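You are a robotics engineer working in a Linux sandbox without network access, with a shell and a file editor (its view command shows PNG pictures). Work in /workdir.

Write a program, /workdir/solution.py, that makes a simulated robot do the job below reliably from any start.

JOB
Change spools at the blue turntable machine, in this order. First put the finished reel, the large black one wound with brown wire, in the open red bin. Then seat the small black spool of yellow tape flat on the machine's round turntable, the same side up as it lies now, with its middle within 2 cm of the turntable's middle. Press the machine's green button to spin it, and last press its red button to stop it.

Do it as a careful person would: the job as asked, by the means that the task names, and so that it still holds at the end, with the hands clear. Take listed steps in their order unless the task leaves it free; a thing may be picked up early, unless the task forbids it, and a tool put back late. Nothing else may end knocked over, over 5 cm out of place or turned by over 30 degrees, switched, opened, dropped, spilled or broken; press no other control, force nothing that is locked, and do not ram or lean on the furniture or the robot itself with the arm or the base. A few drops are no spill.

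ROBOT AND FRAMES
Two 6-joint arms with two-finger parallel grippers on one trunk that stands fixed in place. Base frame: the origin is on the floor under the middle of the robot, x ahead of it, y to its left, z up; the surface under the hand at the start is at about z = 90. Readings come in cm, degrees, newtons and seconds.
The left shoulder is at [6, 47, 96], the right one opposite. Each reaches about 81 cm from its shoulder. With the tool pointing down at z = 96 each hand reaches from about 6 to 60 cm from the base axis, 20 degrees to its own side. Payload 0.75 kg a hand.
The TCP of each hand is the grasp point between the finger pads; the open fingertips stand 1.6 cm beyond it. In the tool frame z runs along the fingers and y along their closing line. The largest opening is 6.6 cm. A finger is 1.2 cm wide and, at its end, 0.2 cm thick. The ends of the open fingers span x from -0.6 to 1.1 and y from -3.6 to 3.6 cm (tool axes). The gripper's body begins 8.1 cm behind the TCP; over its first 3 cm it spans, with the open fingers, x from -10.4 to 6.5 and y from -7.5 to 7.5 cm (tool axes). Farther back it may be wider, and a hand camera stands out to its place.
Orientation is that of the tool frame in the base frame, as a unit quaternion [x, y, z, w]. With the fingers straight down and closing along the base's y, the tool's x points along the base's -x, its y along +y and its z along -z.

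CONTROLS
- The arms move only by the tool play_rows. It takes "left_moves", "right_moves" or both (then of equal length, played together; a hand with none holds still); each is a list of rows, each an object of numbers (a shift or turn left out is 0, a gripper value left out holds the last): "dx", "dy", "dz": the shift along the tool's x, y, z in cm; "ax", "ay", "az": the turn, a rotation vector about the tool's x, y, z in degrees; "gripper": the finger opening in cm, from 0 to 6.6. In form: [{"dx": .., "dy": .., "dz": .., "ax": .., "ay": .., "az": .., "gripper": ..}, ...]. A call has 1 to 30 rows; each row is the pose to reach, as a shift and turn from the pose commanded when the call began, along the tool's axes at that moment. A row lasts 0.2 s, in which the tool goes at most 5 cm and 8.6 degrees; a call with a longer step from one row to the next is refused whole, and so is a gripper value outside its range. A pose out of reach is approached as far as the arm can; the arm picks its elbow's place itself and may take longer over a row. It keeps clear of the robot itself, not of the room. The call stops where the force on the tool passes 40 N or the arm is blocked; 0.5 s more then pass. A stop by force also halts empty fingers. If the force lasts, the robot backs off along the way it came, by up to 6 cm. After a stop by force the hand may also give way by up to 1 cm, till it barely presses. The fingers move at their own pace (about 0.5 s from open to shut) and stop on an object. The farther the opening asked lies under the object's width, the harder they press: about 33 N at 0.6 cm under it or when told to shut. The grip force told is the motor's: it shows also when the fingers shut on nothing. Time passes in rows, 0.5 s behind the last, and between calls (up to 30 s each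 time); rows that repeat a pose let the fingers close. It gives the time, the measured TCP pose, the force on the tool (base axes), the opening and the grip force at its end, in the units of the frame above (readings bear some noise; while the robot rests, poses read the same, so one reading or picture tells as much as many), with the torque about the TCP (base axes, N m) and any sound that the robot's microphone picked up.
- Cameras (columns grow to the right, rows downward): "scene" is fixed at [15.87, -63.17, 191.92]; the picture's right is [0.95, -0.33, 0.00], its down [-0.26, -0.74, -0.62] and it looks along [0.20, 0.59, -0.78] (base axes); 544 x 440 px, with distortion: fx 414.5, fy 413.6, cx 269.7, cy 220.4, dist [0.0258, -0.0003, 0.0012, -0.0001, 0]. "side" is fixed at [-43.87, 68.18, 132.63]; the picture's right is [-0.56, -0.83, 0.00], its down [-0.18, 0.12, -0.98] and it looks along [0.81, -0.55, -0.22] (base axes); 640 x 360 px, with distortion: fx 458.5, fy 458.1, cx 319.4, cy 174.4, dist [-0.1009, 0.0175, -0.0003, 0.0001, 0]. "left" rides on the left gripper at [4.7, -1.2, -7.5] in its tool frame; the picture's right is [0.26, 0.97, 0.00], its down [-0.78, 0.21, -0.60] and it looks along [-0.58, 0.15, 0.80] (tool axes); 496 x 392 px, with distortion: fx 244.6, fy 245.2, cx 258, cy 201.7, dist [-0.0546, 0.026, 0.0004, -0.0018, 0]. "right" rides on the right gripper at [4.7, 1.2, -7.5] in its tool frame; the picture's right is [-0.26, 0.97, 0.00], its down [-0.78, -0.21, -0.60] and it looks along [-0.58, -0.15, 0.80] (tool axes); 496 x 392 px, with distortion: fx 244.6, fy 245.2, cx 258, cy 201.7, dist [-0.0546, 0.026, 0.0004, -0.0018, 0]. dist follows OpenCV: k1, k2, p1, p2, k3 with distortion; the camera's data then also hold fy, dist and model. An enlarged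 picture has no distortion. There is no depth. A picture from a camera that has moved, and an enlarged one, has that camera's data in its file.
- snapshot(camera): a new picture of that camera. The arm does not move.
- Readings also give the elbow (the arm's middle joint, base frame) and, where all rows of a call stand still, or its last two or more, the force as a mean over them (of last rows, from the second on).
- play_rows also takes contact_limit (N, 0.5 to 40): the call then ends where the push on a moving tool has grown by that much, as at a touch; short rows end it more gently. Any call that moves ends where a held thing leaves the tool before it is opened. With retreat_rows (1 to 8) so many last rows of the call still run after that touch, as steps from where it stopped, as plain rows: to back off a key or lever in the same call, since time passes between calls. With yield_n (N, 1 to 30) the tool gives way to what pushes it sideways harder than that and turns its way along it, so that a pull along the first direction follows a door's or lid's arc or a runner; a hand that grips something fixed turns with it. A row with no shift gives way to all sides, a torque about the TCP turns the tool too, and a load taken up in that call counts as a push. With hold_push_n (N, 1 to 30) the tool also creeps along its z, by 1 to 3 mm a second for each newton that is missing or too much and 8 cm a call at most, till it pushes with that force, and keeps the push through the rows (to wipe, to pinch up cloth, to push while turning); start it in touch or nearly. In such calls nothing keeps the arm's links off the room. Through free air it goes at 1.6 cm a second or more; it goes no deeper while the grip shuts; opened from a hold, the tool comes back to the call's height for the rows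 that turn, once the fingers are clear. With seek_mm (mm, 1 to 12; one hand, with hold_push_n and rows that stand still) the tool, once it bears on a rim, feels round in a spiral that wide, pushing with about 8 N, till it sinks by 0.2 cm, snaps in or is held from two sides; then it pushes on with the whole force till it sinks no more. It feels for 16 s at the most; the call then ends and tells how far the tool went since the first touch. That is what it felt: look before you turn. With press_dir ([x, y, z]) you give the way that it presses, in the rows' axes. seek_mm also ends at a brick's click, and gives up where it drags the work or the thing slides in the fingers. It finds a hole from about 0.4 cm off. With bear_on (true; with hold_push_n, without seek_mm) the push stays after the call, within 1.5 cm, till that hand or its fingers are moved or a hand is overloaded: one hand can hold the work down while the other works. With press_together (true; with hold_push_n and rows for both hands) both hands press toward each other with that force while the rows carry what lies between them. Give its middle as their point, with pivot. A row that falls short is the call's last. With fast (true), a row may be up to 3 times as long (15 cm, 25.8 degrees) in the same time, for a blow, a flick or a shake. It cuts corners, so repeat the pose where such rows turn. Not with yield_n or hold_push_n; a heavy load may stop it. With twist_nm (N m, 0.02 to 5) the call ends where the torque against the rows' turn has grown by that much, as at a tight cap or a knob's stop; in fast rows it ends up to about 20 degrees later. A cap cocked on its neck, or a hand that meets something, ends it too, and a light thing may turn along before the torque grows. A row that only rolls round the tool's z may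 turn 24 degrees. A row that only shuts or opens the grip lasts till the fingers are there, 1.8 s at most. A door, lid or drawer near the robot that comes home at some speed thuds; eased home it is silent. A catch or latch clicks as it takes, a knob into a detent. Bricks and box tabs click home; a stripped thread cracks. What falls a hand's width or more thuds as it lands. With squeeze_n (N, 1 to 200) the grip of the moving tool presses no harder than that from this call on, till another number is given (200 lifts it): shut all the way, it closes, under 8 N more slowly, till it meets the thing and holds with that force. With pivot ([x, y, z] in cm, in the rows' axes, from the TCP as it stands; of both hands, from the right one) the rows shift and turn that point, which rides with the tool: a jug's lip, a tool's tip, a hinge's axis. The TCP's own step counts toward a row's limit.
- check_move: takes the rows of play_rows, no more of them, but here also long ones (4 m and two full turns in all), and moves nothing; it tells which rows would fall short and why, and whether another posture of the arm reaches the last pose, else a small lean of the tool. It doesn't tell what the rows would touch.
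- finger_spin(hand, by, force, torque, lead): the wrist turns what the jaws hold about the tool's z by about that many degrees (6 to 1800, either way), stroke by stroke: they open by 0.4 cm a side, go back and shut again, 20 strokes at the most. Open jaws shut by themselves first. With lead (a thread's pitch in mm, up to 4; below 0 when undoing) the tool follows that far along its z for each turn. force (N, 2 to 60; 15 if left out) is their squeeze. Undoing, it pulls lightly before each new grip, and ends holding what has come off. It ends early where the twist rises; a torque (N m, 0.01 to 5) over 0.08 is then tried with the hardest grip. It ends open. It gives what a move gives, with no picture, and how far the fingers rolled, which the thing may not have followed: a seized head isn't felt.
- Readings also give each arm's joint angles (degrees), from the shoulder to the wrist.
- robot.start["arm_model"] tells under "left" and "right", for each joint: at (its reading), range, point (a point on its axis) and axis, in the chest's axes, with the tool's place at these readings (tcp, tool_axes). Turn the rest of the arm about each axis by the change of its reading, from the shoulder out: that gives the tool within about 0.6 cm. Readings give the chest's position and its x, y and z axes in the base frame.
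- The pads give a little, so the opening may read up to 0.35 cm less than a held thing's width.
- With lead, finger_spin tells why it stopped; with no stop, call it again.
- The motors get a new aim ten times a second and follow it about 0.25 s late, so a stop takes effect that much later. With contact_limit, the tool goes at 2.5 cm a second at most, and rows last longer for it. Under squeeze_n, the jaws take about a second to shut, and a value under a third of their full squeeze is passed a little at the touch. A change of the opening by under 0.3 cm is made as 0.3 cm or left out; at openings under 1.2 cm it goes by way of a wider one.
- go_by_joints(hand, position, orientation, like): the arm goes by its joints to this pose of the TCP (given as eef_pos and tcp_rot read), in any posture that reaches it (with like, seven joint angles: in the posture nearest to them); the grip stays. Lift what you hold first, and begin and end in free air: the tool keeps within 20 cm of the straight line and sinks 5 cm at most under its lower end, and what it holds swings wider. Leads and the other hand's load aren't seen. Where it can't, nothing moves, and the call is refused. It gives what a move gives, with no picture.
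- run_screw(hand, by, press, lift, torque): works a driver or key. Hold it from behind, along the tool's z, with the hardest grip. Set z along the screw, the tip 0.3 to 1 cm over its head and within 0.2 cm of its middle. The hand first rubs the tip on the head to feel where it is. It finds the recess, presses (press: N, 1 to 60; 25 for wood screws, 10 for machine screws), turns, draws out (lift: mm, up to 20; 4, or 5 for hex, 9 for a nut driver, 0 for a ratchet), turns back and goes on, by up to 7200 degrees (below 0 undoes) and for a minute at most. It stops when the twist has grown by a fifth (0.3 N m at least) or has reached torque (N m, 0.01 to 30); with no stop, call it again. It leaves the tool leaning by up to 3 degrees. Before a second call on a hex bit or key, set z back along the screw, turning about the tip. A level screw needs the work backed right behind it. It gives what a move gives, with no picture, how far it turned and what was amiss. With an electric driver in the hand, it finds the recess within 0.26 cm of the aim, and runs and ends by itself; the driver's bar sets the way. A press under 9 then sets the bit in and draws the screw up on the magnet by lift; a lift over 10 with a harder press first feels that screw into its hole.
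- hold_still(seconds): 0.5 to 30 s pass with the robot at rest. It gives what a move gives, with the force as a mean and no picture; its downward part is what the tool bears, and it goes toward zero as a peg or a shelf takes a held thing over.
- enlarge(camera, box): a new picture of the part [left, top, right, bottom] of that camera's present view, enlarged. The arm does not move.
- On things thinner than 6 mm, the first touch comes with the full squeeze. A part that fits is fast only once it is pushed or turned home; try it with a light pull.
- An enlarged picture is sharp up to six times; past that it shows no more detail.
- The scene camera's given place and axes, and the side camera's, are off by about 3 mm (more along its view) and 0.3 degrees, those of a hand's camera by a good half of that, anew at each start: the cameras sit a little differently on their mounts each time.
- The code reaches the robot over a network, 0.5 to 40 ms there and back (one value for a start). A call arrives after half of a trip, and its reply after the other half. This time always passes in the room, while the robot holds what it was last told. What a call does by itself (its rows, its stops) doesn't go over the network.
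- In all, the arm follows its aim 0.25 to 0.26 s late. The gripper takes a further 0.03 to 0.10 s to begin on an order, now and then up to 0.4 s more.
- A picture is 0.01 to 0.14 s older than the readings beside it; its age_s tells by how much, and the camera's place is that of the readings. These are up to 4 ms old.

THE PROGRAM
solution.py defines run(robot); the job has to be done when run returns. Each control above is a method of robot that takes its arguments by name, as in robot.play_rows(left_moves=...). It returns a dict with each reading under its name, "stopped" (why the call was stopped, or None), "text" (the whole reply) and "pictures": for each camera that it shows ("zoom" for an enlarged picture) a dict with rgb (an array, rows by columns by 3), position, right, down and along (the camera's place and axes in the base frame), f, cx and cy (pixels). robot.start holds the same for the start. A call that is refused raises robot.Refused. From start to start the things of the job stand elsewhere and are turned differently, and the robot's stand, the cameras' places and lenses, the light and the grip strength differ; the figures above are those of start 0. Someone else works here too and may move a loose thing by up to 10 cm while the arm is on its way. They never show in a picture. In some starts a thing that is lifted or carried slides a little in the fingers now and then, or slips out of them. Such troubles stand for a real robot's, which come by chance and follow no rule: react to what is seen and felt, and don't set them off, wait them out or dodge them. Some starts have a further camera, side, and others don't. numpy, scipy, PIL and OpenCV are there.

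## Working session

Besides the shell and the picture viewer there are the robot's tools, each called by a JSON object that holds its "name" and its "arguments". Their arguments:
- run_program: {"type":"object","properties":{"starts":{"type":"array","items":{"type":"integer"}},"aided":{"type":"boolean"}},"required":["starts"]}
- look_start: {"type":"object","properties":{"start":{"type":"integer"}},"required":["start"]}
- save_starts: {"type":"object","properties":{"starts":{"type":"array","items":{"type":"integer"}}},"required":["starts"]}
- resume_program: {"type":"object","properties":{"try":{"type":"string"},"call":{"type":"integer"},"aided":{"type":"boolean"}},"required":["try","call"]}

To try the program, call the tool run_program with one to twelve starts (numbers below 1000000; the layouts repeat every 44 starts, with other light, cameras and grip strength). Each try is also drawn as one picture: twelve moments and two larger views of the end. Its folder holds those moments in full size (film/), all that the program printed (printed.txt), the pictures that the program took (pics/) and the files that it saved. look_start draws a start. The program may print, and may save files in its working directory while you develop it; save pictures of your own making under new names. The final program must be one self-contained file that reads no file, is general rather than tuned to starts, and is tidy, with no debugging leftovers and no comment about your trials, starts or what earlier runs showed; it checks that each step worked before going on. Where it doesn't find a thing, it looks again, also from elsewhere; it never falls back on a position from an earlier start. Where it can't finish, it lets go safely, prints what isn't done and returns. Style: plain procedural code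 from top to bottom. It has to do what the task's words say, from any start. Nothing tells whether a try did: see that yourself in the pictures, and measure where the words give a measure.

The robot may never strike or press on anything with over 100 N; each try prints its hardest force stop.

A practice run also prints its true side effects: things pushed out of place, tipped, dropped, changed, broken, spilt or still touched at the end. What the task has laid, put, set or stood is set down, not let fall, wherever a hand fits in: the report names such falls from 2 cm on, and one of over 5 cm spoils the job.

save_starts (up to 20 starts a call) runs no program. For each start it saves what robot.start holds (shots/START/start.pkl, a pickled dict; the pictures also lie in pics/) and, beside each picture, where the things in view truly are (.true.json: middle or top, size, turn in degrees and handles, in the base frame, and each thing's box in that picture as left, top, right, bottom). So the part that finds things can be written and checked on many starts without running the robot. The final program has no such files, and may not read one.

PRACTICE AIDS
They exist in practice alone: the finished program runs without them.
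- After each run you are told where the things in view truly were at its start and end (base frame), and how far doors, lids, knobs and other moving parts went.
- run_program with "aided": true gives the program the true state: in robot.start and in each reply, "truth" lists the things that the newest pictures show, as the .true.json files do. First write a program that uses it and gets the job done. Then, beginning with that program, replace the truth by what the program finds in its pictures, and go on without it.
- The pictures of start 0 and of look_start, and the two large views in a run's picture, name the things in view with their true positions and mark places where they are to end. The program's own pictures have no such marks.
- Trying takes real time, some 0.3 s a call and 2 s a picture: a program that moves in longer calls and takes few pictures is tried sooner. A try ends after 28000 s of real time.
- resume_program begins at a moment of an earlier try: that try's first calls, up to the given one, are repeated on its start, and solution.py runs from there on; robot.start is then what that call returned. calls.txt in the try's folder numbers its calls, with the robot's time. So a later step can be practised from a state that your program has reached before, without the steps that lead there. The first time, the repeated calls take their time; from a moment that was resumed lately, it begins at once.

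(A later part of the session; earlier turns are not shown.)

{"name": "run_program", "arguments": {"starts": [33,35,40,41,77,79,84], "aided": true}}

```text
start 33: the program ran to its end; ended at 209 s after 153 calls; force stops 0; side effects: none; picture: runs/028_start33/film.png
truly, at the start (base frame, cm): welding wire reel middle [36.8, 10.1, 93.0], turned -178.0 degrees; finished parts bin middle [33.6, -14.7, 93.7], turned 52.0 degrees; label tape middle [28.8, 26.6, 91.4], turned -82.0 degrees; wheel balancer table top top [60.0, 50.0, 101.7], turned -90.0 degrees; wheel balancer start button middle [31.2, 36.4, 95.0], slid to -0.0 (shut 0.0, open 0.4); wheel balancer stop button middle [31.2, 31.6, 95.0], slid to -0.0 (shut 0.0, open 0.4); wheel balancer table middle [60.0, 50.0, 101.1], turned to 0.0 degrees (shut 0.0, open 360.0)
truly, at the end (base frame, cm): welding wire reel middle [33.0, -14.3, 95.3], turned -39.0 degrees; finished parts bin middle [33.6, -14.7, 93.7], turned 52.0 degrees; label tape middle [59.7, 50.6, 103.1], turned 169.0 degrees; wheel balancer table top top [60.0, 50.0, 101.7], turned 178.0 degrees; wheel balancer start button middle [31.2, 36.4, 95.0], slid to -0.0 (shut 0.0, open 0.4); wheel balancer stop button middle [31.2, 31.6, 95.0], slid to -0.0 (shut 0.0, open 0.4); wing model middle [37.0, -90.2, 92.0], turned -90.0 degrees
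truly, parts that move: wheel balancer start button slides from 0 (shut) to 4 (open) mm: -0 at the start, -0 to 3.6 on the way, -0 at the end; wheel balancer stop button slides from 0 (shut) to 4 (open) mm: -0 at the start, -0 to 2.9 on the way, -0 at the end; wheel balancer table turns from 0 (shut) to 360 (open) degrees: 0 at the start, 0 to 1347.5 on the way, 1347.5 at the end; aero bench drawer slides from 0 (shut) to 351 (open) mm: 0 at the start, 0 to 0 on the way, 0 at the end
Done.

start 35: the program ran to its end; ended at 200 s after 143 calls; force stops 0; side effects: none; picture: runs/028_start35/film.png
truly, at the start (base frame, cm): welding wire reel middle [36.3, -4.6, 93.0], turned -154.0 degrees; finished parts bin middle [43.1, -31.6, 93.7], turned -103.0 degrees; label tape middle [28.5, 14.8, 91.4], turned 66.0 degrees; wheel balancer table top top [60.0, 35.0, 101.7], turned -90.0 degrees; wheel balancer start button middle [31.2, 21.4, 95.0], slid to -0.0 (shut 0.0, open 0.4); wheel balancer stop button middle [31.2, 16.6, 95.0], slid to -0.0 (shut 0.0, open 0.4); wheel balancer table middle [60.0, 35.0, 101.1], turned to 0.0 degrees (shut 0.0, open 360.0); aero bench drawer middle [43.3, -30.0, 77.3], slid to 0.0 (shut 0.0, open 35.1)
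truly, at the end (base frame, cm): welding wire reel middle [43.0, -31.9, 95.3], turned -13.0 degrees; finished parts bin middle [43.1, -31.6, 93.7], turned -103.0 degrees; label tape middle [60.4, 34.9, 103.1], turned -79.0 degrees; wheel balancer table top top [60.0, 35.0, 101.7], turned 147.0 degrees; wheel balancer start button middle [31.2, 21.4, 95.0], slid to -0.0 (shut 0.0, open 0.4); wheel balancer stop button middle [31.2, 16.6, 95.0], slid to -0.0 (shut 0.0, open 0.4)
truly, parts that move: wheel balancer start button slides from 0 (shut) to 4 (open) mm: -0 at the start, -0 to 3.6 on the way, -0 at the end; wheel balancer stop button slides from 0 (shut) to 4 (open) mm: -0 at the start, -0 to 4 on the way, -0 at the end; wheel balancer table turns from 0 (shut) to 360 (open) degrees: 0 at the start, -2.5 to 1317.3 on the way, 1317.3 at the end; aero bench drawer slides from 0 (shut) to 351 (open) mm: 0 at the start, 0 to 0 on the way, 0 at the end
Done.

start 40: the program ran to its end; ended at 169 s after 132 calls; force stops 0; side effects: none; picture: runs/028_start40/film.png
truly, at the start (base frame, cm): welding wire reel middle [38.5, -59.3, 93.0], turned -39.0 degrees; finished parts bin middle [55.7, -66.2, 93.7], turned 9.0 degrees; label tape middle [51.1, -42.3, 91.4], turned 120.0 degrees; wheel balancer table top top [60.0, -5.0, 101.7], turned -90.0 degrees; wheel balancer start button middle [31.2, -18.6, 95.0], slid to -0.0 (shut 0.0, open 0.4); wheel balancer stop button middle [31.2, -23.4, 95.0], slid to -0.0 (shut 0.0, open 0.4); damper dyno speed dial middle [44.1, 67.0, 117.0], turned to -0.0 degrees (shut 0.0, open 240.0); damper dyno stop button middle [44.6, 64.6, 100.0], slid to -0.0 (shut 0.0, open 0.4); damper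 dyno start button middle [44.6, 69.4, 100.0], slid to -0.0 (shut 0.0, open 0.4)
truly, at the end (base frame, cm): welding wire reel middle [55.2, -66.4, 95.4], turned -78.0 degrees; finished parts bin middle [55.7, -66.2, 93.7], turned 9.0 degrees; label tape middle [60.0, -4.7, 103.1], turned -53.0 degrees; wheel balancer table top top [60.0, -5.0, 101.7], turned 119.0 degrees; wheel balancer start button middle [31.2, -18.6, 95.0], slid to -0.0 (shut 0.0, open 0.4); wheel balancer stop button middle [31.2, -23.4, 95.0], slid to -0.0 (shut 0.0, open 0.4); damper dyno stop button middle [44.6, 64.6, 100.0], slid to -0.0 (shut 0.0, open 0.4); damper dyno speed dial middle [44.1, 67.0, 117.0], turned to -0.0 degrees (shut 0.0, open 240.0); damper dyno start button middle [44.6, 69.4, 100.0], slid to -0.0 (shut 0.0, open 0.4)
truly, parts that move: wheel balancer start button slides from 0 (shut) to 4 (open) mm: -0 at the start, -0 to 4 on the way, -0 at the end; wheel balancer stop button slides from 0 (shut) to 4 (open) mm: -0 at the start, -0 to 3.8 on the way, -0 at the end; damper dyno speed dial turns from 0 (shut) to 240 (open) degrees: -0 at the start, -0 to -0 on the way, -0 at the end; damper dyno stop button slides from 0 (shut) to 4 (open) mm: -0 at the start, -0 to -0 on the way, -0 at the end; damper dyno start button slides from 0 (shut) to 4 (open) mm: -0 at the start, -0 to -0 on the way, -0 at the end; aero bench drawer slides from 0 (shut) to 351 (open) mm: 0 at the start, 0 to 0 on the way, 0 at the end; wheel balancer table turns from 0 (shut) to 360 (open) degrees: 0 at the start, 0 to 1288.9 on the way, 1288.9 at the end
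Done.

start 41: the program ran to its end; ended at 202 s after 151 calls; force stops 0; side effects: none; picture: runs/028_start41/film.png
truly, at the start (base frame, cm): welding wire reel middle [50.9, -10.8, 93.0], turned 91.0 degrees; finished parts bin middle [52.0, -28.3, 93.7], turned 3.0 degrees; label tape middle [33.4, -3.3, 91.4], turned 24.0 degrees; wheel balancer table top top [60.0, 40.0, 101.7], turned -90.0 degrees; wheel balancer start button middle [31.2, 26.4, 95.0], slid to -0.0 (shut 0.0, open 0.4); wheel balancer stop button middle [31.2, 21.6, 95.0], slid to -0.0 (shut 0.0, open 0.4); wheel balancer table middle [60.0, 40.0, 101.1], turned to 0.0 degrees (shut 0.0, open 360.0)
truly, at the end (base frame, cm): welding wire reel middle [51.6, -28.4, 95.3], turned -89.0 degrees; finished parts bin middle [52.0, -28.3, 93.7], turned 3.0 degrees; label tape middle [60.4, 39.8, 103.1], turned -27.0 degrees; wheel balancer table top top [60.0, 40.0, 101.7], turned 150.0 degrees; wheel balancer start button middle [31.2, 26.4, 95.0], slid to -0.0 (shut 0.0, open 0.4); wheel balancer stop button middle [31.2, 21.6, 95.0], slid to -0.0 (shut 0.0, open 0.4)
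truly, parts that move: wheel balancer start button slides from 0 (shut) to 4 (open) mm: -0 at the start, -0 to 3.3 on the way, -0 at the end; wheel balancer stop button slides from 0 (shut) to 4 (open) mm: -0 at the start, -0 to 3.6 on the way, -0 at the end; wheel balancer table turns from 0 (shut) to 360 (open) degrees: 0 at the start, 0 to 1319.8 on the way, 1319.8 at the end; aero bench drawer slides from 0 (shut) to 351 (open) mm: 0 at the start, 0 to 0 on the way, 0 at the end
Setback: the reel has moved
Done.

start 77: the program ran to its end; ended at 202 s after 147 calls; force stops 0; side effects: none; picture: runs/028_start77/film.png
truly, at the start (base frame, cm): welding wire reel middle [36.8, 10.1, 93.0], turned -178.0 degrees; finished parts bin middle [33.6, -14.7, 93.7], turned 52.0 degrees; label tape middle [28.8, 26.6, 91.4], turned -82.0 degrees; wheel balancer table top top [60.0, 50.0, 101.7], turned -90.0 degrees; wheel balancer start button middle [31.2, 36.4, 95.0], slid to -0.0 (shut 0.0, open 0.4); wheel balancer stop button middle [31.2, 31.6, 95.0], slid to -0.0 (shut 0.0, open 0.4); wheel balancer table middle [60.0, 50.0, 101.1], turned to 0.0 degrees (shut 0.0, open 360.0)
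truly, at the end (base frame, cm): welding wire reel middle [33.5, -14.4, 95.3], turned -38.0 degrees; finished parts bin middle [33.6, -14.7, 93.7], turned 52.0 degrees; label tape middle [60.1, 50.6, 103.1], turned 129.0 degrees; wheel balancer table top top [60.0, 50.0, 101.7], turned 132.0 degrees; wheel balancer start button middle [31.2, 36.4, 95.0], slid to -0.0 (shut 0.0, open 0.4); wheel balancer stop button middle [31.2, 31.6, 95.0], slid to -0.0 (shut 0.0, open 0.4); wing model middle [37.0, -90.2, 92.0], turned -90.0 degrees
truly, parts that move: wheel balancer start button slides from 0 (shut) to 4 (open) mm: -0 at the start, -0 to 3 on the way, -0 at the end; wheel balancer stop button slides from 0 (shut) to 4 (open) mm: -0 at the start, -0 to 4 on the way, -0 at the end; wheel balancer table turns from 0 (shut) to 360 (open) degrees: 0 at the start, 0 to 1302.1 on the way, 1302.1 at the end; aero bench drawer slides from 0 (shut) to 351 (open) mm: 0 at the start, 0 to 0 on the way, 0 at the end
Done.

start 79: the program ran to its end; ended at 270 s after 187 calls; force stops 0; side effects: none; picture: runs/028_start79/film.png
truly, at the start (base frame, cm): welding wire reel middle [36.3, -4.6, 93.0], turned -154.0 degrees; finished parts bin middle [43.1, -31.6, 93.7], turned -103.0 degrees; label tape middle [28.5, 14.8, 91.4], turned 66.0 degrees; wheel balancer table top top [60.0, 35.0, 101.7], turned -90.0 degrees; wheel balancer start button middle [31.2, 21.4, 95.0], slid to -0.0 (shut 0.0, open 0.4); wheel balancer stop button middle [31.2, 16.6, 95.0], slid to -0.0 (shut 0.0, open 0.4); wheel balancer table middle [60.0, 35.0, 101.1], turned to 0.0 degrees (shut 0.0, open 360.0); aero bench drawer middle [43.3, -30.0, 77.3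], slid to 0.0 (shut 0.0, open 35.1)
truly, at the end (base frame, cm): welding wire reel middle [44.5, -31.9, 95.3], turned -9.0 degrees; finished parts bin middle [43.1, -31.6, 93.7], turned -103.0 degrees; label tape middle [59.9, 35.7, 103.1], turned -24.0 degrees; wheel balancer table top top [60.0, 35.0, 101.7], turned -157.0 degrees; wheel balancer start button middle [31.2, 21.4, 95.0], slid to -0.0 (shut 0.0, open 0.4); wheel balancer stop button middle [31.2, 16.6, 95.0], slid to -0.0 (shut 0.0, open 0.4)
truly, parts that move: wheel balancer start button slides from 0 (shut) to 4 (open) mm: -0 at the start, -0 to 3.1 on the way, -0 at the end; wheel balancer stop button slides from 0 (shut) to 4 (open) mm: -0 at the start, -0 to 3.5 on the way, -0 at the end; wheel balancer table turns from 0 (shut) to 360 (open) degrees: 0 at the start, -2.8 to 1372.5 on the way, 1372.5 at the end; aero bench drawer slides from 0 (shut) to 351 (open) mm: 0 at the start, 0 to 0 on the way, 0 at the end
Done.

start 84: the program ran to its end; ended at 208 s after 152 calls; force stops 0; side effects: none; picture: runs/028_start84/film.png
truly, at the start (base frame, cm): welding wire reel middle [38.5, -59.3, 93.0], turned -39.0 degrees; finished parts bin middle [55.7, -66.2, 93.7], turned 9.0 degrees; label tape middle [51.1, -42.3, 91.4], turned 120.0 degrees; wheel balancer table top top [60.0, -5.0, 101.7], turned -90.0 degrees; wheel balancer start button middle [31.2, -18.6, 95.0], slid to -0.0 (shut 0.0, open 0.4); wheel balancer stop button middle [31.2, -23.4, 95.0], slid to -0.0 (shut 0.0, open 0.4); damper dyno speed dial middle [44.1, 67.0, 117.0], turned to -0.0 degrees (shut 0.0, open 240.0); damper dyno stop button middle [44.6, 64.6, 100.0], slid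 to -0.0 (shut 0.0, open 0.4); damper dyno start button middle [44.6, 69.4, 100.0], slid to -0.0 (shut 0.0, open 0.4)
truly, at the end (base frame, cm): welding wire reel middle [55.7, -65.5, 95.3], turned 99.0 degrees; finished parts bin middle [55.7, -66.2, 93.7], turned 9.0 degrees; label tape middle [60.0, -4.4, 103.1], turned -77.0 degrees; wheel balancer table top top [60.0, -5.0, 101.7], turned 84.0 degrees; wheel balancer start button middle [31.2, -18.6, 95.0], slid to -0.0 (shut 0.0, open 0.4); wheel balancer stop button middle [31.2, -23.4, 95.0], slid to -0.0 (shut 0.0, open 0.4); damper dyno stop button middle [44.6, 64.6, 100.0], slid to -0.0 (shut 0.0, open 0.4); damper dyno speed dial middle [44.1, 67.0, 117.0], turned to -0.0 degrees (shut 0.0, open 240.0); damper dyno start button middle [44.6, 69.4, 100.0], slid to -0.0 (shut 0.0, open 0.4)
truly, parts that move: wheel balancer start button slides from 0 (shut) to 4 (open) mm: -0 at the start, -0 to 2.8 on the way, -0 at the end; wheel balancer stop button slides from 0 (shut) to 4 (open) mm: -0 at the start, -0 to 3.1 on the way, -0 at the end; damper dyno speed dial turns from 0 (shut) to 240 (open) degrees: -0 at the start, -0 to -0 on the way, -0 at the end; damper dyno stop button slides from 0 (shut) to 4 (open) mm: -0 at the start, -0 to -0 on the way, -0 at the end; damper dyno start button slides from 0 (shut) to 4 (open) mm: -0 at the start, -0 to -0 on the way, -0 at the end; aero bench drawer slides from 0 (shut) to 351 (open) mm: 0 at the start, 0 to 0 on the way, 0 at the end; wheel balancer table turns from 0 (shut) to 360 (open) degrees: 0 at the start, -1.5 to 1253.7 on the way, 1253.7 at the end
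Setback: the reel slipped out of the fingers
Done.
```

```bash
cd /workdir; for s in 33 35 77 79; do echo "== $s"; grep -A40 "^shift" runs/028_start$s/log.txt | grep "^shift\|seen tape\|first\|load\|offset\|grip" | head -22 | cut -c1-110 | awk '{printf "%s |", $0} END{print ""}' | tr -s ' '; done; grep "^WORLD\|^ERROR" runs/028_start79/log.txt | sed 's/array//g' | tr -s ' ' | cut -c1-190 | tail -8; ls runs/026_start41/pics/*.png | xargs -n1 basename | sed 's/.png//' | tr '\n' ' '
```

```text
== 33
shift left [ 59.6 49.53 103.1 ] cost 5.3 direct 5.3 tilt 30 | first 0.78 other 0.78 [28.1 26.25 90.87] [28.09 26.25 90.87] | seen tape [28.14 26.42 90.91] 0 lean [ 1.11 -0.31 0. ] 0.78 | first 0.77 other 0.78 [28.23 26.51 90.99] [28.23 26.51 90.99] | seen tape [28.24 26.51 91. ] 0 lean [ 1.17 -0.44 0. ] 0.77 | grip 0 6.3 22.9 [28.03 26.28 92.34] | load [ 0.41 -0.04 1.15] [-0.49 0. -0.87] 0.79 [2. 0. 2.] |offset [-0.46 0.31 -0. ] | load [ 0.43 -0.02 1.32] [-0.5 0. -0.87] 0.97 [0. 0. 0.] | grip 6.6 6.59 0.1 [ 59.09 49.88 104.71] |
== 35
shift left [ 59.66 35.26 103.1 ] cost 5.0 direct 5.0 tilt 30 | first 0.76 other 0.75 [28.99 14.17 91.88] [29. 14.17 91.87] | seen tape [28.69 14.26 91.67] 0 lean [0.69 2.43 0. ] 0.76 | first 0.73 other 0.73 [28.55 14.23 91.69] [28.55 14.23 91.69] | seen tape [28.55 14.21 91.68] 0 lean [ 0.5 2.45 -0. ] 0.73 | grip 0 6.21 29.9 [28.56 14.06 92.99] | load [0.6 0. 1.09] [-0.51 0. -0.86] 0.77 [2. 0. 2.] |offset [ 0.11 -0.67 0. ] | load [0.64 0.02 1.18] [-0.51 0. -0.86] 0.86 [0. 0. 0.] | grip 6.6 6.59 0.0 [ 59.75 35.06 104.5 ] |
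== 77
shift left [ 59.54 49.84 103.1 ] cost 5.2 direct 5.2 tilt 30 | first 0.82 other 0.82 [28.07 26.32 90.91] [28.07 26.32 90.91] | seen tape [28.09 26.45 90.93] 0 lean [ 0.93 -0.08 0. ] 0.82 | first 0.78 other 0.78 [28.17 26.55 90.95] [28.17 26.55 90.95] | seen tape [28.17 26.56 90.95] 0 lean [ 1.03 -0.12 0. ] 0.78 | grip 0 6.29 32.9 [27.98 26.61 92.2 ] | load [ 0.3 -0. 1.15] [-0.5 0. -0.87] 0.77 [2. 0. 2.] |offset [-0.35 0. -0. ] | load [0.34 0.02 1.18] [-0.5 0. -0.86] 0.86 [0. 0. 0.] | grip 6.6 6.6 0.1 [ 59.2 49.81 104.55] |
== 79
shift left [ 59.99 35.32 103.1 ] cost 7.9 direct 7.9 tilt 30 | first 0.62 other 0.82 [29.18 14.37 91.45] [28.88 14.17 91.85] | seen tape [28.57 14.25 91.72] 0 lean [0.65 2.41 0. ] 0.82 | first 0.76 other 0.76 [28.56 14.19 91.73] [28.56 14.19 91.73] | seen tape [28.53 14.24 91.71] 0 lean [0.98 2.65 0.01] 0.76 | first 0.76 other 0.76 [28.5 14.2 91.72] [28.5 14.2 91.72] | seen tape [28.51 14.19 91.73] 0 lean [0.83 2.45 0. ] 0.76 | grip 0 6.17 33.0 [28.36 14.16 92.85] | load [0.26 0.05 1.17] [-0.5 -0.01 -0.87] 0.73 [2. 0. 2.] |offset [-1.58 -0.86 0. ] | load [ 0.62 -0.01 1.72] [-0.54 0.01 -0.84] 0.76 [2. 0. 2.] | grip 6.6 6.6 0.1 [ 58.9 35.1 105.06] |
WORLD {'machine': ([ 61.01, 34.52, 101.7 ]), 'reel': ([36.94, -5.12, 93.04]), 'bin': ([ 43.92, -32.52, 93.7 ]), 'tape': ([30.03, 15.05, 91.36])} [0. 0. 0.]
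ERROR {'machine': ([ 1.01, -0.48]), 'reel': ([ 0.64, -0.52]), 'tape': ([1.53, 0.25]), 'bin': ([ 0.82, -0.92])}
WORLD {'machine': ([ 59.99, 35.32, 101.7 ]), 'reel': ([ 42.86, -31.68, 95.25]), 'bin': ([ 42.86, -31.68, 93.75]), 'tape': ([30.09, 15.05, 91.37])} [-1.02 0.8 0. ]
ERROR {'machine': ([-0.01, 0.32]), 'reel': ([-1.64, 0.22]), 'tape': ([1.59, 0.25]), 'bin': ([-0.24, -0.08])}
WORLD {'machine': ([ 59.99, 35.32, 101.7 ]), 'reel': ([ 42.91, -31.73, 95.2 ]), 'bin': ([ 42.91, -31.73, 93.7 ]), 'tape': ([ 59.37, 35.36, 103.04])} [-1.02 0.8 0. ]
ERROR {'machine': ([-0.01, 0.32]), 'reel': ([-1.59, 0.17]), 'tape': ([0.07, 0.16]), 'bin': ([-0.19, -0.13])}
WORLD {'machine': ([ 59.99, 35.32, 101.7 ]), 'reel': ([ 42.97, -31.79, 95.15]), 'bin': ([ 42.97, -31.79, 93.65]), 'tape': ([ 59.94, 35.82, 103.05])} [-1.02 0.8 0. ]
ERROR {'machine': ([-0.01, 0.32]), 'reel': ([-1.53, 0.11]), 'tape': ([0.04, 0.12]), 'bin': ([-0.13, -0.19])}
000_left 000_right 000_scene 000_side 010_scene 011_zoom 016_right 021_zoom 026_right 028_right 041_zoom 042_zoom 047_right 050_right 056_right 063_right 090_right 091_zoom 095_right 100_zoom 105_right 107_right 112_right 118_right 136_right 137_zoom 141_right 143_right 147_right 151_right 153_zoom 177_zoom 182_left 186_left 190_left 196_left 199_left 217_zoom 218_zoom 222_left 224_left 231_left 237_left 242_zoom 243_zoom 
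```

View /workdir/runs/026_start41/film.png

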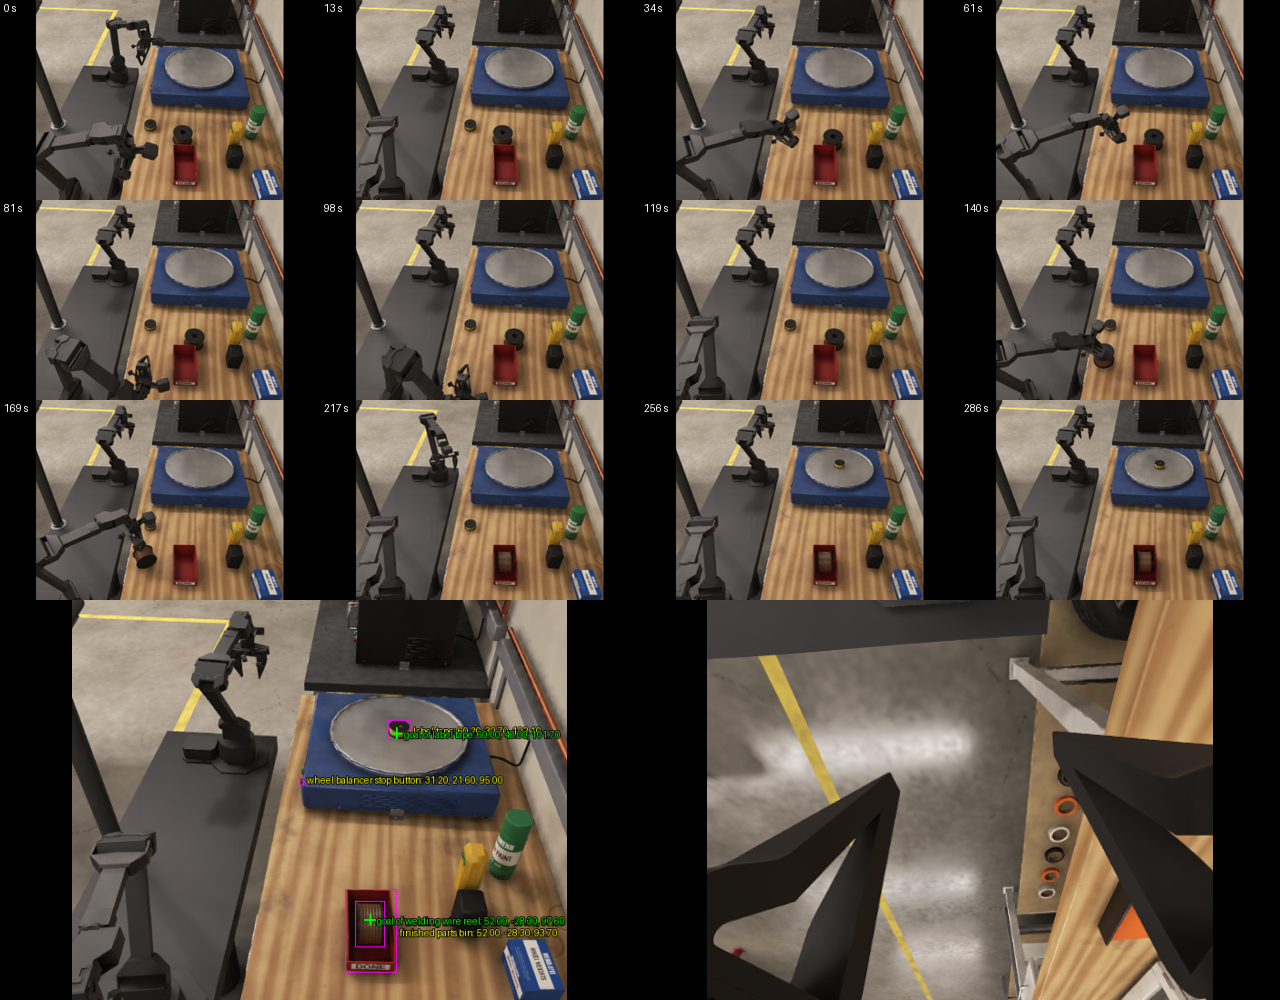

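```bash
cd /workdir && ls dev && wc -l dev/p*.py && cat dev/p5_job.py
```

```text
build.sh
common.py
dbg.py
e1.py
e10.py
e2.py
e3.py
e4.py
e5.py
e6.py
e7.py
e8.py
e9.py
ed.py
final_v1.py
fitlag.py
lay.py
lib0.py
m1.py
m2.py
m3.py
m4.py
mock.py
mont.py
mp.py
ov.py
p1_see.py
p2_move.py
p3_plan.py
p4_find.py
p4_stub.py
p5_job.py
pdbg.py
plans.py
stats.py
strip.py
summ.py
t_b13.py
t_balls.py
t_bin.py
t_btn2.py
t_col.py
t_find.py
t_finger.py
t_inbin.py
t_inbin2.py
t_load.py
t_mach.py
t_mach2.py
t_park.py
t_plate.py
t_search.py
t_spool.py
t_stand.py
t_strip.py
t_under.py
t_views.py
t_wind.py
t_x.py
  307 dev/p1_see.py
  205 dev/p2_move.py
  133 dev/p3_plan.py
  202 dev/p4_find.py
   49 dev/p4_stub.py
  404 dev/p5_job.py
   23 dev/pdbg.py
   14 dev/plans.py
 1337 total


# ---------------------------------------------------------------- taking things
# A grip is told by the load that it gives: the thing's place and turn in the tool frame.
def tool_for(pos, rot, load):
    turn = rot * load[1].inv()
    return pos - turn.apply(load[0]), turn


def nth(loads, index):
    return loads[0][index], loads[1][int(index)]


def whim(world, count):
    """Small random costs that grow with each setback, so that a plan which failed is not simply repeated."""
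    return min(world["setbacks"], 3) * world["dice"].random(count)


def grip_cost(arm, world, name, pos, rot, loads, opening, back):
    """How awkward each grip is on a thing at this pose, and with the hand drawn back from there."""
    place, turn = tool_for(pos, rot, loads)
    return np.maximum(*(awkwardness(arm, at, turn, opening, solids(world, name))
                        for at in (place, place - turn.apply([0, 0, back]) + UP)))


def free_spots(world, name):
    """Places on the front of the bench, and a cost for each that has other things near."""
    x, y = choices(np.arange(FRONT_EDGE + 8, 0, 3), np.arange(-90, -30, 3))
    spots = world["machine"][0] + np.c_[x, y, 0 * x + BENCH - PLATE]
    others = [(pos * [1, 1, 0], rot, size) for pos, rot, size in solids(world, name)]
    return spots, 8 * ramp(gap_to(spots * [1, 1, 0], others), 14, 5) ** 2


def line_up(arm, world, name, load, offset, within, opening):
    """Steers the hand by its camera till it stands at an offset from its grip on a thing."""
    planned = world[name]
    for look in range(7):
        shifted = np.linalg.norm(world[name][0] - planned[0])
        turned = np.degrees((world[name][1] * planned[1].inv()).magnitude())
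        if name != "button pair" and max(shifted, turned / 10) > 3.5 + world["setbacks"]:
            raise Trouble(f"the {name} has moved")
        pos, rot = tool_for(*world[name], load)
        if look and miss(arm, pos + offset) < within * (1 + 0.2 * (look - 1)):
            return
        if awkwardness(arm, pos + offset, rot, opening, solids(world, name)) > 35:
            break
        if miss(arm, pos + offset) > 5:
            travel(arm, world, pos + offset, rot, grip=opening)
        move(arm, pos + offset, rot, within=0.7 * within)
        measure(arm, world, name)
    raise Trouble(f"the hand could not line up with the {name}")


def see_load(arm):
    """Measures how the held thing sits in the fingers; it may have slid along them."""
    view, shape, (pos, rot), tool = hand_view(arm), SHAPES[arm["holds"]], thing_for(arm), true_rot(arm)
    x, z = choices(*[np.arange(-2.0, 2.1)] * 2)
    best = 0.5
    for slide in sorted(np.c_[x, 0 * x, z], key=np.linalg.norm):
        found, turn, support = fit_shape(view, shape, pos + tool.apply(slide), rot, 0.5, 6)
        mark = support - 0.08 * np.linalg.norm(found - pos)
        if mark > best:
            best, arm["load"] = mark, (tool.inv().apply(found - arm["pos"]), tool.inv() * turn)
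        if best > 0.8:
            break
    DEBUG("  load", arm["load"][0], arm["load"][1].apply(UP), round(best, 2), slide)


def way_out(world, name):
    """The least level shift after which a thing can rise freely, as from under the machine's buttons."""
    distance, heading = choices(np.arange(0, 4.1, 0.5), np.arange(0, 360, 22.5))
    shifts = distance[:, None] * toward(heading)
    points = world[name][0] + world[name][1].apply(SHAPES[name]["hull"]) + shifts[:, None] + 2 * UP
    gap = gap_to(points, solids(world, name)).min(1)
    return shifts[np.argmin(distance + 2 * np.maximum(-shifts[:, 0], 0) + 8 * np.maximum(0.8 - gap, 0))]


def pick(arm, world, name, load, opening, width, offsets):
    """Comes in by way of the offsets, shuts the fingers on a thing of that width and lifts it 2 cm."""
    away, out = -tool_for(*world[name], load)[1].apply(UP), way_out(world, name)
    line_up(arm, world, name, load, offsets[0] + 4 * away, 1.5, opening)
    line_up(arm, world, name, load, offsets[0], 0.2, opening)
    pos, rot = tool_for(*world[name], load)
    for offset in offsets[1:] + [0]:
        move(arm, pos + offset, rot, 0.5, within=0.25, tries=2)
        if miss(arm, pos + offset) > 0.6:
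            raise Trouble(f"the fingers did not get round the {name}")
    PEEK(arm, world[name][0], "in")
    set_grip(arm, 0)
    if abs(arm["opening"] - width) > 0.7:
        raise Trouble(f"the fingers missed the {name}")
    free = arm["pos"] + out
    arm["holds"], arm["load"], arm["came_from"] = name, load, (free, rot, arm["lean"])
    for lift in (0.4, 2) if out.any() else (2,):
        move(arm, free + lift * UP, rot)
    see_load(arm)
    PEEK(arm, world[name][0], "up")


def let_go(arm, world, back):
    """Opens the fingers and draws them straight back."""
    name, arm["holds"] = arm["holds"], None
    if name:
        world[name] = at_rest(*thing_for(arm))
    pos, rot = arm["pos"], true_rot(arm)
    set_grip(arm, OPEN)
    move(arm, pos - rot.apply([0, 0, back]), rot, 0.7)


def get_clear(arms, world):
    """Puts what a hand holds back where it came from, and parks the arms."""
    for arm in arms:
        for _ in range(3):
            try:
                if arm["holds"]:
                    pos, rot, arm["lean"] = arm["came_from"]
                    travel(arm, world, pos + 2 * UP, rot)
                    lower_to_touch(arm, 2)
                if arm["holds"] or min(clearance(arm, arm["joints"], arm["opening"], solids(world))) < 1.5:
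                    let_go(arm, world, 4)
                park(arm, world)
                break
            except (Trouble, arm["robot"].Refused) as trouble:
                print(f"While getting clear: {trouble}")


# ---------------------------------------------------------------- the reel
# The reel is wider than the fingers open and than the bin is inside, but less thick than either:
# it is taken by the wall of its hub, stood on its rims, and taken again across its faces.
def wall_grips():
    """Grips on the lying reel with one finger in the hub; gives them with their tilts."""
    heading, tilt, side = choices(np.arange(-180, 180, 15), (0, 20, 35, 45), (1, -1))
    turn = tool_turn(heading, tilt)
    tip = np.outer(1.6 + 0.014 * tilt, UP) + (0.02 * tilt - 0.08)[:, None] * toward(heading)
    return ([0.35, 0, 1.6] + np.outer(side, [0, 2.9, 0]) - turn.inv().apply(tip), turn.inv()), tilt


def face_grips():
    """Grips across the standing reel's faces, from above or from aslant; gives them with their tilts."""
    heading, tilt = choices((90, -90), (0, 15, 30, 45))
    turn = QUARTER.inv() * tool_turn(heading, tilt)
    return (np.tile([0.35, 0, 4.4], (len(tilt), 1)), turn.inv()), tilt


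def tipping(arm, spots, headings, shares):
    """Tool poses over the spots, with the held reel tipped up by that share of the way, outer finger on top."""
    outer = arm["load"][1].inv().apply([0, -arm["load"][0][1], 0])
    tipped = np.radians(84) * shares
    turns = Rotation.from_euler("ZY", np.c_[np.radians(headings), -tipped]) * yawed(-bearing(outer))
    return tool_for(spots + np.outer(2.5 + 5 * np.sin(tipped) + 3 * np.cos(tipped), UP), turns, arm["load"])


def plan_tipping(arm, world, next_arm):
    """Tool poses that stand the held reel up where this hand gets clear of it and the next can take it."""
    obstacles, points = solids(world, "reel"), load_points("reel", arm["load"])
    spots, crowding = free_spots(world, "reel")
    index, headings = choices(np.flatnonzero(crowding < 7), np.arange(-180, 180, 15))
    spots, cost = spots[index.astype(int)], crowding[index.astype(int)]
    pos, rot = tipping(arm, spots, headings, np.ones(len(spots)))
    down, drawn = pos - 2.5 * UP, pos - 2.5 * UP - 5 * unit(rot.apply(UP) * [1, 1, 0])
    cost += np.maximum(*(awkwardness(arm, at, rot, OPEN, obstacles) for at in (down, drawn)))
    cost += np.abs(joints_for(arm, drawn, rot)[0] - joints_for(arm, down, rot)[0])[:, 1] / 5
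    cost += 5 * ramp(np.linalg.norm((spots - next_arm["shoulder"])[:, :2], axis=1), 46, 58) + whim(world, len(cost))
    cost += 0.08 * np.linalg.norm(spots - world["reel"][0], axis=1)

    shares, plans = np.linspace(0, 1, 21), []
    for k in np.argsort(cost)[:25]:
        standing = spots[k] + 5 * UP, yawed(headings[k] + 180) * QUARTER
        regrip = grip_cost(next_arm, world, "reel", *standing, face_grips()[0], OPEN, 6).min()
        inward = unit((arm["shoulder"] - spots[k]) * [1, 1, 0]) + 0.5 * UP
        for swing, draw in zip(*choices(np.arange(-90, 91, 30), (0, 8))):
            pos, rot = tipping(arm, spots[k] + np.outer(draw * (1 - shares), inward),
                               headings[k] + swing * (1 - shares), shares)
            joints = joints_for(arm, pos, rot)[0]
            effort = np.abs(np.diff(joints, axis=0)).max() / 7 + np.abs(joints[0] - arm["joints"]).max() / 80
            effort += draw / 10 + awkwardness(arm, pos, rot, 4, obstacles, points).max()
            plans.append((cost[k] + regrip + effort, pos, rot))
    best = min(plans, key=lambda plan: plan[0])
    DEBUG("tipping", round(best[0], 1), best[1][-1])
    if best[0] > 45:
        raise Trouble("there is no room to stand the reel up")
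    return best[1], best[2]


def stand_reel_up(arms, world):
    binner, (loads, tilts) = nearest(arms, world["bin"][0]), wall_grips()
    costs = np.array([grip_cost(arm, world, "reel", *world["reel"], loads, 5.6, 6) for arm in arms])
    costs += tilts / 15 + whim(world, costs.shape) + [[2 * (arm is not binner)] for arm in arms]
    which, best = np.unravel_index(np.argmin(costs), costs.shape)
    arm, load = arms[which], nth(loads, best)
    DEBUG("wall grip", arm["side"], tilts[best], costs[which, best], load[0])
    if costs[which, best] > 30:
        raise Trouble("the reel is out of reach")
    pick(arm, world, "reel", load, 5.6, 3.95, [-2.4 * load[1].inv().apply(UP)])

    pos, rot = plan_tipping(arm, world, binner)
    travel(arm, world, pos[0], rot[0])
    if follow(arm, joints_for(arm, pos, arm["lean"].inv() * rot)[0]):
        raise Trouble("the hand met something")
    see_load(arm)
    lower_to_touch(arm, thing_for(arm)[0][2] - BENCH - 5.6)
    PEEK(arm, arm["pos"], "down")

    # The hub's finger comes out level and in short steps, or it would drag the reel along.
    arm["holds"], (middle, turn) = None, at_rest(*thing_for(arm))
    world["reel"] = middle * [1, 1, 0] + (BENCH + 5) * UP + 0.5 * turn.apply(UP), turn
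    pos, rot = arm["pos"], true_rot(arm)
    out = -unit(rot.apply(UP) * [1, 1, 0])
    for back, sink in ((0.5, 0.0), (1.2, 0.2), (2.0, 0.3), (4.5, 0.0)):
        move(arm, pos + back * out - sink * UP, rot, 0.3, grip=OPEN)
    PEEK(arm, arm["pos"], "out")
    if arm is not binner:
        park(arm, world)


def plan_binning(arm, world):
    """The grip on the standing reel, the bin's pose in the tool frame as the reel is let go, and the way out."""
    loads, tilts = face_grips()
    picking = grip_cost(arm, world, "reel", *world["reel"], loads, OPEN, 6) + tilts / 20 + whim(world, len(tilts))
    heading, tilt, lean, along = choices((0, 180), np.arange(-45, 46, 15), np.arange(-21, 22, 7), (-1.5, 0, 1.5))
    leaned = yawed(heading) * Rotation.from_rotvec(np.outer(lean, [1, 0, 0]), degrees=True)
    middles = np.c_[along, 0 * along, 1.6 + 0.035 * np.abs(lean)] + leaned.apply([0, 0, 0.5]) * [1, 1, 0]
    pos, rot = world["bin"]
    place, turn = tool_for(pos + rot.apply(middles), rot * leaned * tool_turn(0 * tilt, tilt), (loads[0][0], LEVEL))
    raised = place + (rot * leaned).apply([0, 0, 9.5])
    placing = np.maximum(*(awkwardness(arm, at, turn, OPEN, solids(world, "reel")) for at in (place, raised)))
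    placing += np.abs(tilt) / 20 + np.abs(lean) / 7 + np.abs(along) / 3 + whim(world, len(tilt))
    best = int(np.argmin(placing))
    DEBUG("binning", heading[best], tilt[best], lean[best], along[best], "%.1f" % placing[best], picking)
    if max(picking.min(), placing[best]) > 35:
        raise Trouble("the reel or the bin is out of reach")
    bin_load = turn[best].inv().apply(pos - place[best]), turn[best].inv() * rot
    return nth(loads, np.argmin(picking)), bin_load, (rot * leaned[best]).apply(UP)


def put_reel_in_bin(arms, world):
    """The held reel blinds the hand's camera, so the bin is measured first and then watched by the scene camera."""
    arm = nearest(arms, world["bin"][0])
    load, bin_load, up = plan_binning(arm, world)
    pos, rot = tool_for(*world["bin"], bin_load)
    offsets = 9.5 * up - np.outer([10, 5, 0], rot.apply([-0.6, 0, 0.8]) * [1, 1, 0])
    cost = awkwardness(arm, pos + offsets, rot * yawed(np.zeros(3)), OPEN, solids(world)) + [0, 3, 6]
    line_up(arm, world, "bin", bin_load, offsets[np.argmin(cost)], 1.0, OPEN)
    lean_at_bin, watched = arm["lean"], world["bin"][0] - world["scene shift"]
    before = room_view(arms, world, "scene", watched, 18)
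    pick(arm, world, "reel", load, OPEN, 5.9, [-2.9 * tool_for(*world["reel"], load)[1].apply(UP)])

    arm["lean"] = lean_at_bin
    pos, rot = tool_for(*world["bin"], bin_load)
    travel(arm, world, pos + 9.5 * up, rot)
    see_load(arm)
    move(arm, pos + rot.apply(load[0] - arm["load"][0]) + 9.5 * up, rot, within=0.3)
    after = room_view(arms, world, "scene", watched, 18)
    seen = (before["hidden"] | after["hidden"]) == 0
    reds = colour(before, "red")[seen], colour(after, "red")[seen]
    DEBUG("bin change", np.abs(reds[0] - reds[1]).sum() / (np.maximum(*reds).sum() + 500), np.maximum(*reds).sum())
    if np.abs(reds[0] - reds[1]).sum() > 0.25 * (np.maximum(*reds).sum() + 500):
        raise Trouble("the bin has been moved")
    sunk = lower_to_touch(arm, 9.5, -up)
    if sunk < 7:
        move(arm, arm["pos"] + sunk * up, rot)
        raise Trouble("the reel did not go into the bin")
    PEEK(arm, world["bin"][0], "bin")
    let_go(arm, world, 6)
    PEEK(arm, world["bin"][0], "bin")


# ---------------------------------------------------------------- the tape
def tape_grips():
    """Grips across the lying spool, for each tilt at every heading; gives them with their tilts."""
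    tilt, heading = choices((10, 20, 30, 40, 46, 52, 58), np.arange(-180, 180, 10))
    turn = tool_turn(heading, tilt)
    return ([0.35, 0, 1.6] + turn.inv().apply(0.3 * UP - 0.6 * np.tan(np.radians(tilt))[:, None] * toward(heading)),
            turn.inv()), tilt


def plan_shift(arm, world, start, goal):
    """The cost of carrying the tape level from one place to another, the grip for it and the yaw that it gets."""
    loads, tilts = tape_grips()
    picking, placing = (grip_cost(arm, world, "tape", pos, LEVEL, loads, OPEN, 5) for pos in (start, goal))
    picking += np.abs(tilts - 30) / 15 + whim(world, len(tilts))
    costs = picking[:, None] + placing + 1000 * (tilts[:, None] != tilts)
    first, last = np.unravel_index(np.argmin(costs), costs.shape)
    return costs[first, last], nth(loads, first), loads[1][int(last)].inv() * loads[1][int(first)]


def seat_tape(arms, world):
    """Carries the tape to the turntable, or first to a free spot if no hand can well do so from where it lies."""
    start, half = world["tape"][0], SHAPES["tape"]["size"][1] * UP
    goal = world["machine"][0] + half
    plans = [(*plan_shift(arm, world, start, goal), arm, goal) for arm in arms]
    seater, (spots, crowding) = nearest(arms, goal), free_spots(world, "tape")
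    for k in np.argsort(crowding + 0.3 * np.linalg.norm(spots - seater["shoulder"], axis=1))[:10]:
        onward = plan_shift(seater, world, spots[k] + half, goal)[0] + crowding[k] + 2
        for arm in arms:
            cost, load, yaw = plan_shift(arm, world, start, spots[k] + half)
            plans.append((cost + onward, load, yaw, arm, spots[k] + half))
    cost, load, yaw, arm, goal = min(plans, key=lambda plan: plan[0])
    DEBUG("shift", arm["side"], goal, "cost %.1f direct %.1f" % (cost, min(plans[0][0], plans[1][0])), "tilt %.0f" % np.degrees(np.arccos(-load[1].apply(UP)[2])))
    if cost > 50:
        raise Trouble("the tape is out of reach")

    ahead = unit(load[1].inv().apply(UP) * [1, 1, 0])
    pick(arm, world, "tape", load, OPEN, 6.1, [3 * UP - 2.6 * ahead, -2.6 * ahead])
    # The error with which the hand has found the tape holds at the goal too, the more so the nearer that is.
    error = (world["tape"][0] - start) * [1, 1, 0]
    goal = goal + error * (1 - 0.5 * ramp(np.linalg.norm(goal - start), 5, 20))
    DEBUG("offset", error)
    pos, rot = tool_for(goal, yaw, load)
    travel(arm, world, pos + 3 * UP, rot)
    see_load(arm)
    move(arm, goal + 2.2 * UP - rot.apply(arm["load"][0]), rot, within=0.25)
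    lower_to_touch(arm, 2.2)
    PEEK(arm, goal, "down")
    let_go(arm, world, 5)
    PEEK(arm, goal, "free")


# ---------------------------------------------------------------- the buttons
def lit_lamps(arm, world):
    """The buttons whose lamps are lit: green's while the table spins, red's once it has run out by itself."""
    view, (pos, rot) = hand_view(arm), world["button pair"]
    x, y = choices(*[np.linspace(-0.7, 0.7, 15)] * 2)
    glow = {name: sample(view["rgb"].max(2), project(view, pos + rot.apply(place + TO_LAMP + np.c_[x, y, 0 * x])))
            for name, place in BUTTONS.items()}
    DEBUG("  lamps", {n: (int(np.percentile(g, 88)), int(np.median(g))) for n, g in glow.items()})
    return [name for name in BUTTONS if np.percentile(glow[name], 88) > 170]


def press(arm, pos, rot, ahead, first_depth):
    """Pushes the shut fingers on a button, a little deeper each time till it clicks. Gives that depth."""
    move(arm, pos - 1.5 * ahead, rot, 1.2, grip=0)
    for depth in np.arange(first_depth, 2.5, 0.3):
        stopped = follow(arm, line(arm, pos + depth * ahead, rot, 0.6), learn=0)
        DEBUG("  press", round(depth, 1), arm["pos"] - pos, arm["reply"][arm["side"] + "_ft_force"], arm["clicked"], arm["reply"]["time"])
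        if stopped or arm["clicked"]:
            break
    follow(arm, line(arm, pos - 1.8 * ahead, rot, 1.2), learn=0)
    return depth


def spin_and_stop(arms, world):
    """Both buttons are measured first, as the table runs out by itself after some seconds."""
    middle, turn = world["machine"]
    ahead, fingertip = turn.apply([1, 0, 0]), np.array([0.0, 0.0, 1.6])
    pair, facing = world["button pair"] = middle + turn.apply(TO_BUTTONS), turn * yawed(180) * QUARTER
    between = facing.apply(BUTTONS["green"] / 2)
    arm = nearest(arms, pair + between)
    heading, tilt = choices(np.arange(-30, 31, 10), (40, 45, 50, 55))
    rots = tool_turn(heading, tilt)
    cost = awkwardness(arm, pair + 2 * between - 4 * ahead - rots.apply(fingertip), rots, OPEN, solids(world))
    rot = rots[int(np.argmin(cost + np.abs(heading) / 10 + np.abs(tilt - 50) / 10 + whim(world, len(cost))))]
    for distance, within in ((7, 1.5), (4.5, 0.4)):
        line_up(arm, world, "button pair", (fingertip, rot.inv() * facing), between - distance * ahead, within, OPEN)

    standoff, depth = arm["pos"], 0.1
    for name, lamps, failure in (("green", ["green"], "did not start"), ("red", [], "was not stopped by its button")):
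        face = world["button pair"][0] + facing.apply(BUTTONS[name])
        depth = press(arm, face - rot.apply(fingertip), rot, ahead, depth - 0.3)
        move(arm, standoff, rot, 1.2, grip=OPEN)
        if lit_lamps(arm, world) != lamps:
            raise Trouble(f"the turntable {failure}")
        DEBUG("  time", arm["reply"]["time"])


# ---------------------------------------------------------------- the job
def run(robot):
    arms = [make_arm(robot, side) for side in ("left", "right")]
    world = {"scene shift": np.zeros(3), "scene errors": [np.zeros(3)], "setbacks": 0, "dice": np.random.default_rng(0)}
    for arm in arms:
        check_mount(arm, robot.start["pictures"][arm["side"]])
        renew_aim(arm)

    steps = ["put the reel in the bin", "seat the tape on the turntable", "spin and stop the turntable"]
    done = seatings = 0
    for _ in range(24):
        try:
            survey(arms, world)
            off_middle = np.linalg.norm((world["tape"][0] - world["machine"][0])[:2])
            if not reel_at_bin(world):
                done = 0
                if not stands(world["reel"][1]):
                    stand_reel_up(arms, world)
                put_reel_in_bin(arms, world)
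            elif off_middle > (min(1.2 + 0.1 * seatings, 1.7) if done < 3 else 1.7):
                done = 1
                seat_tape(arms, world)
                seatings += 1
            elif done < 3:
                done = 2
                spin_and_stop(arms, world)
                done = 3
            else:
                print("Done.")
                return
        except (Trouble, robot.Refused) as trouble:
            print(f"Setback: {trouble}")
            DEBUG("TROUBLE", trouble)
            world["setbacks"] += 1
            get_clear(arms, world)
            if world["setbacks"] > 11:
                break
    get_clear(arms, world)
    print("Not done: " + ", ".join(steps[done:] or ["check the result"]))
```

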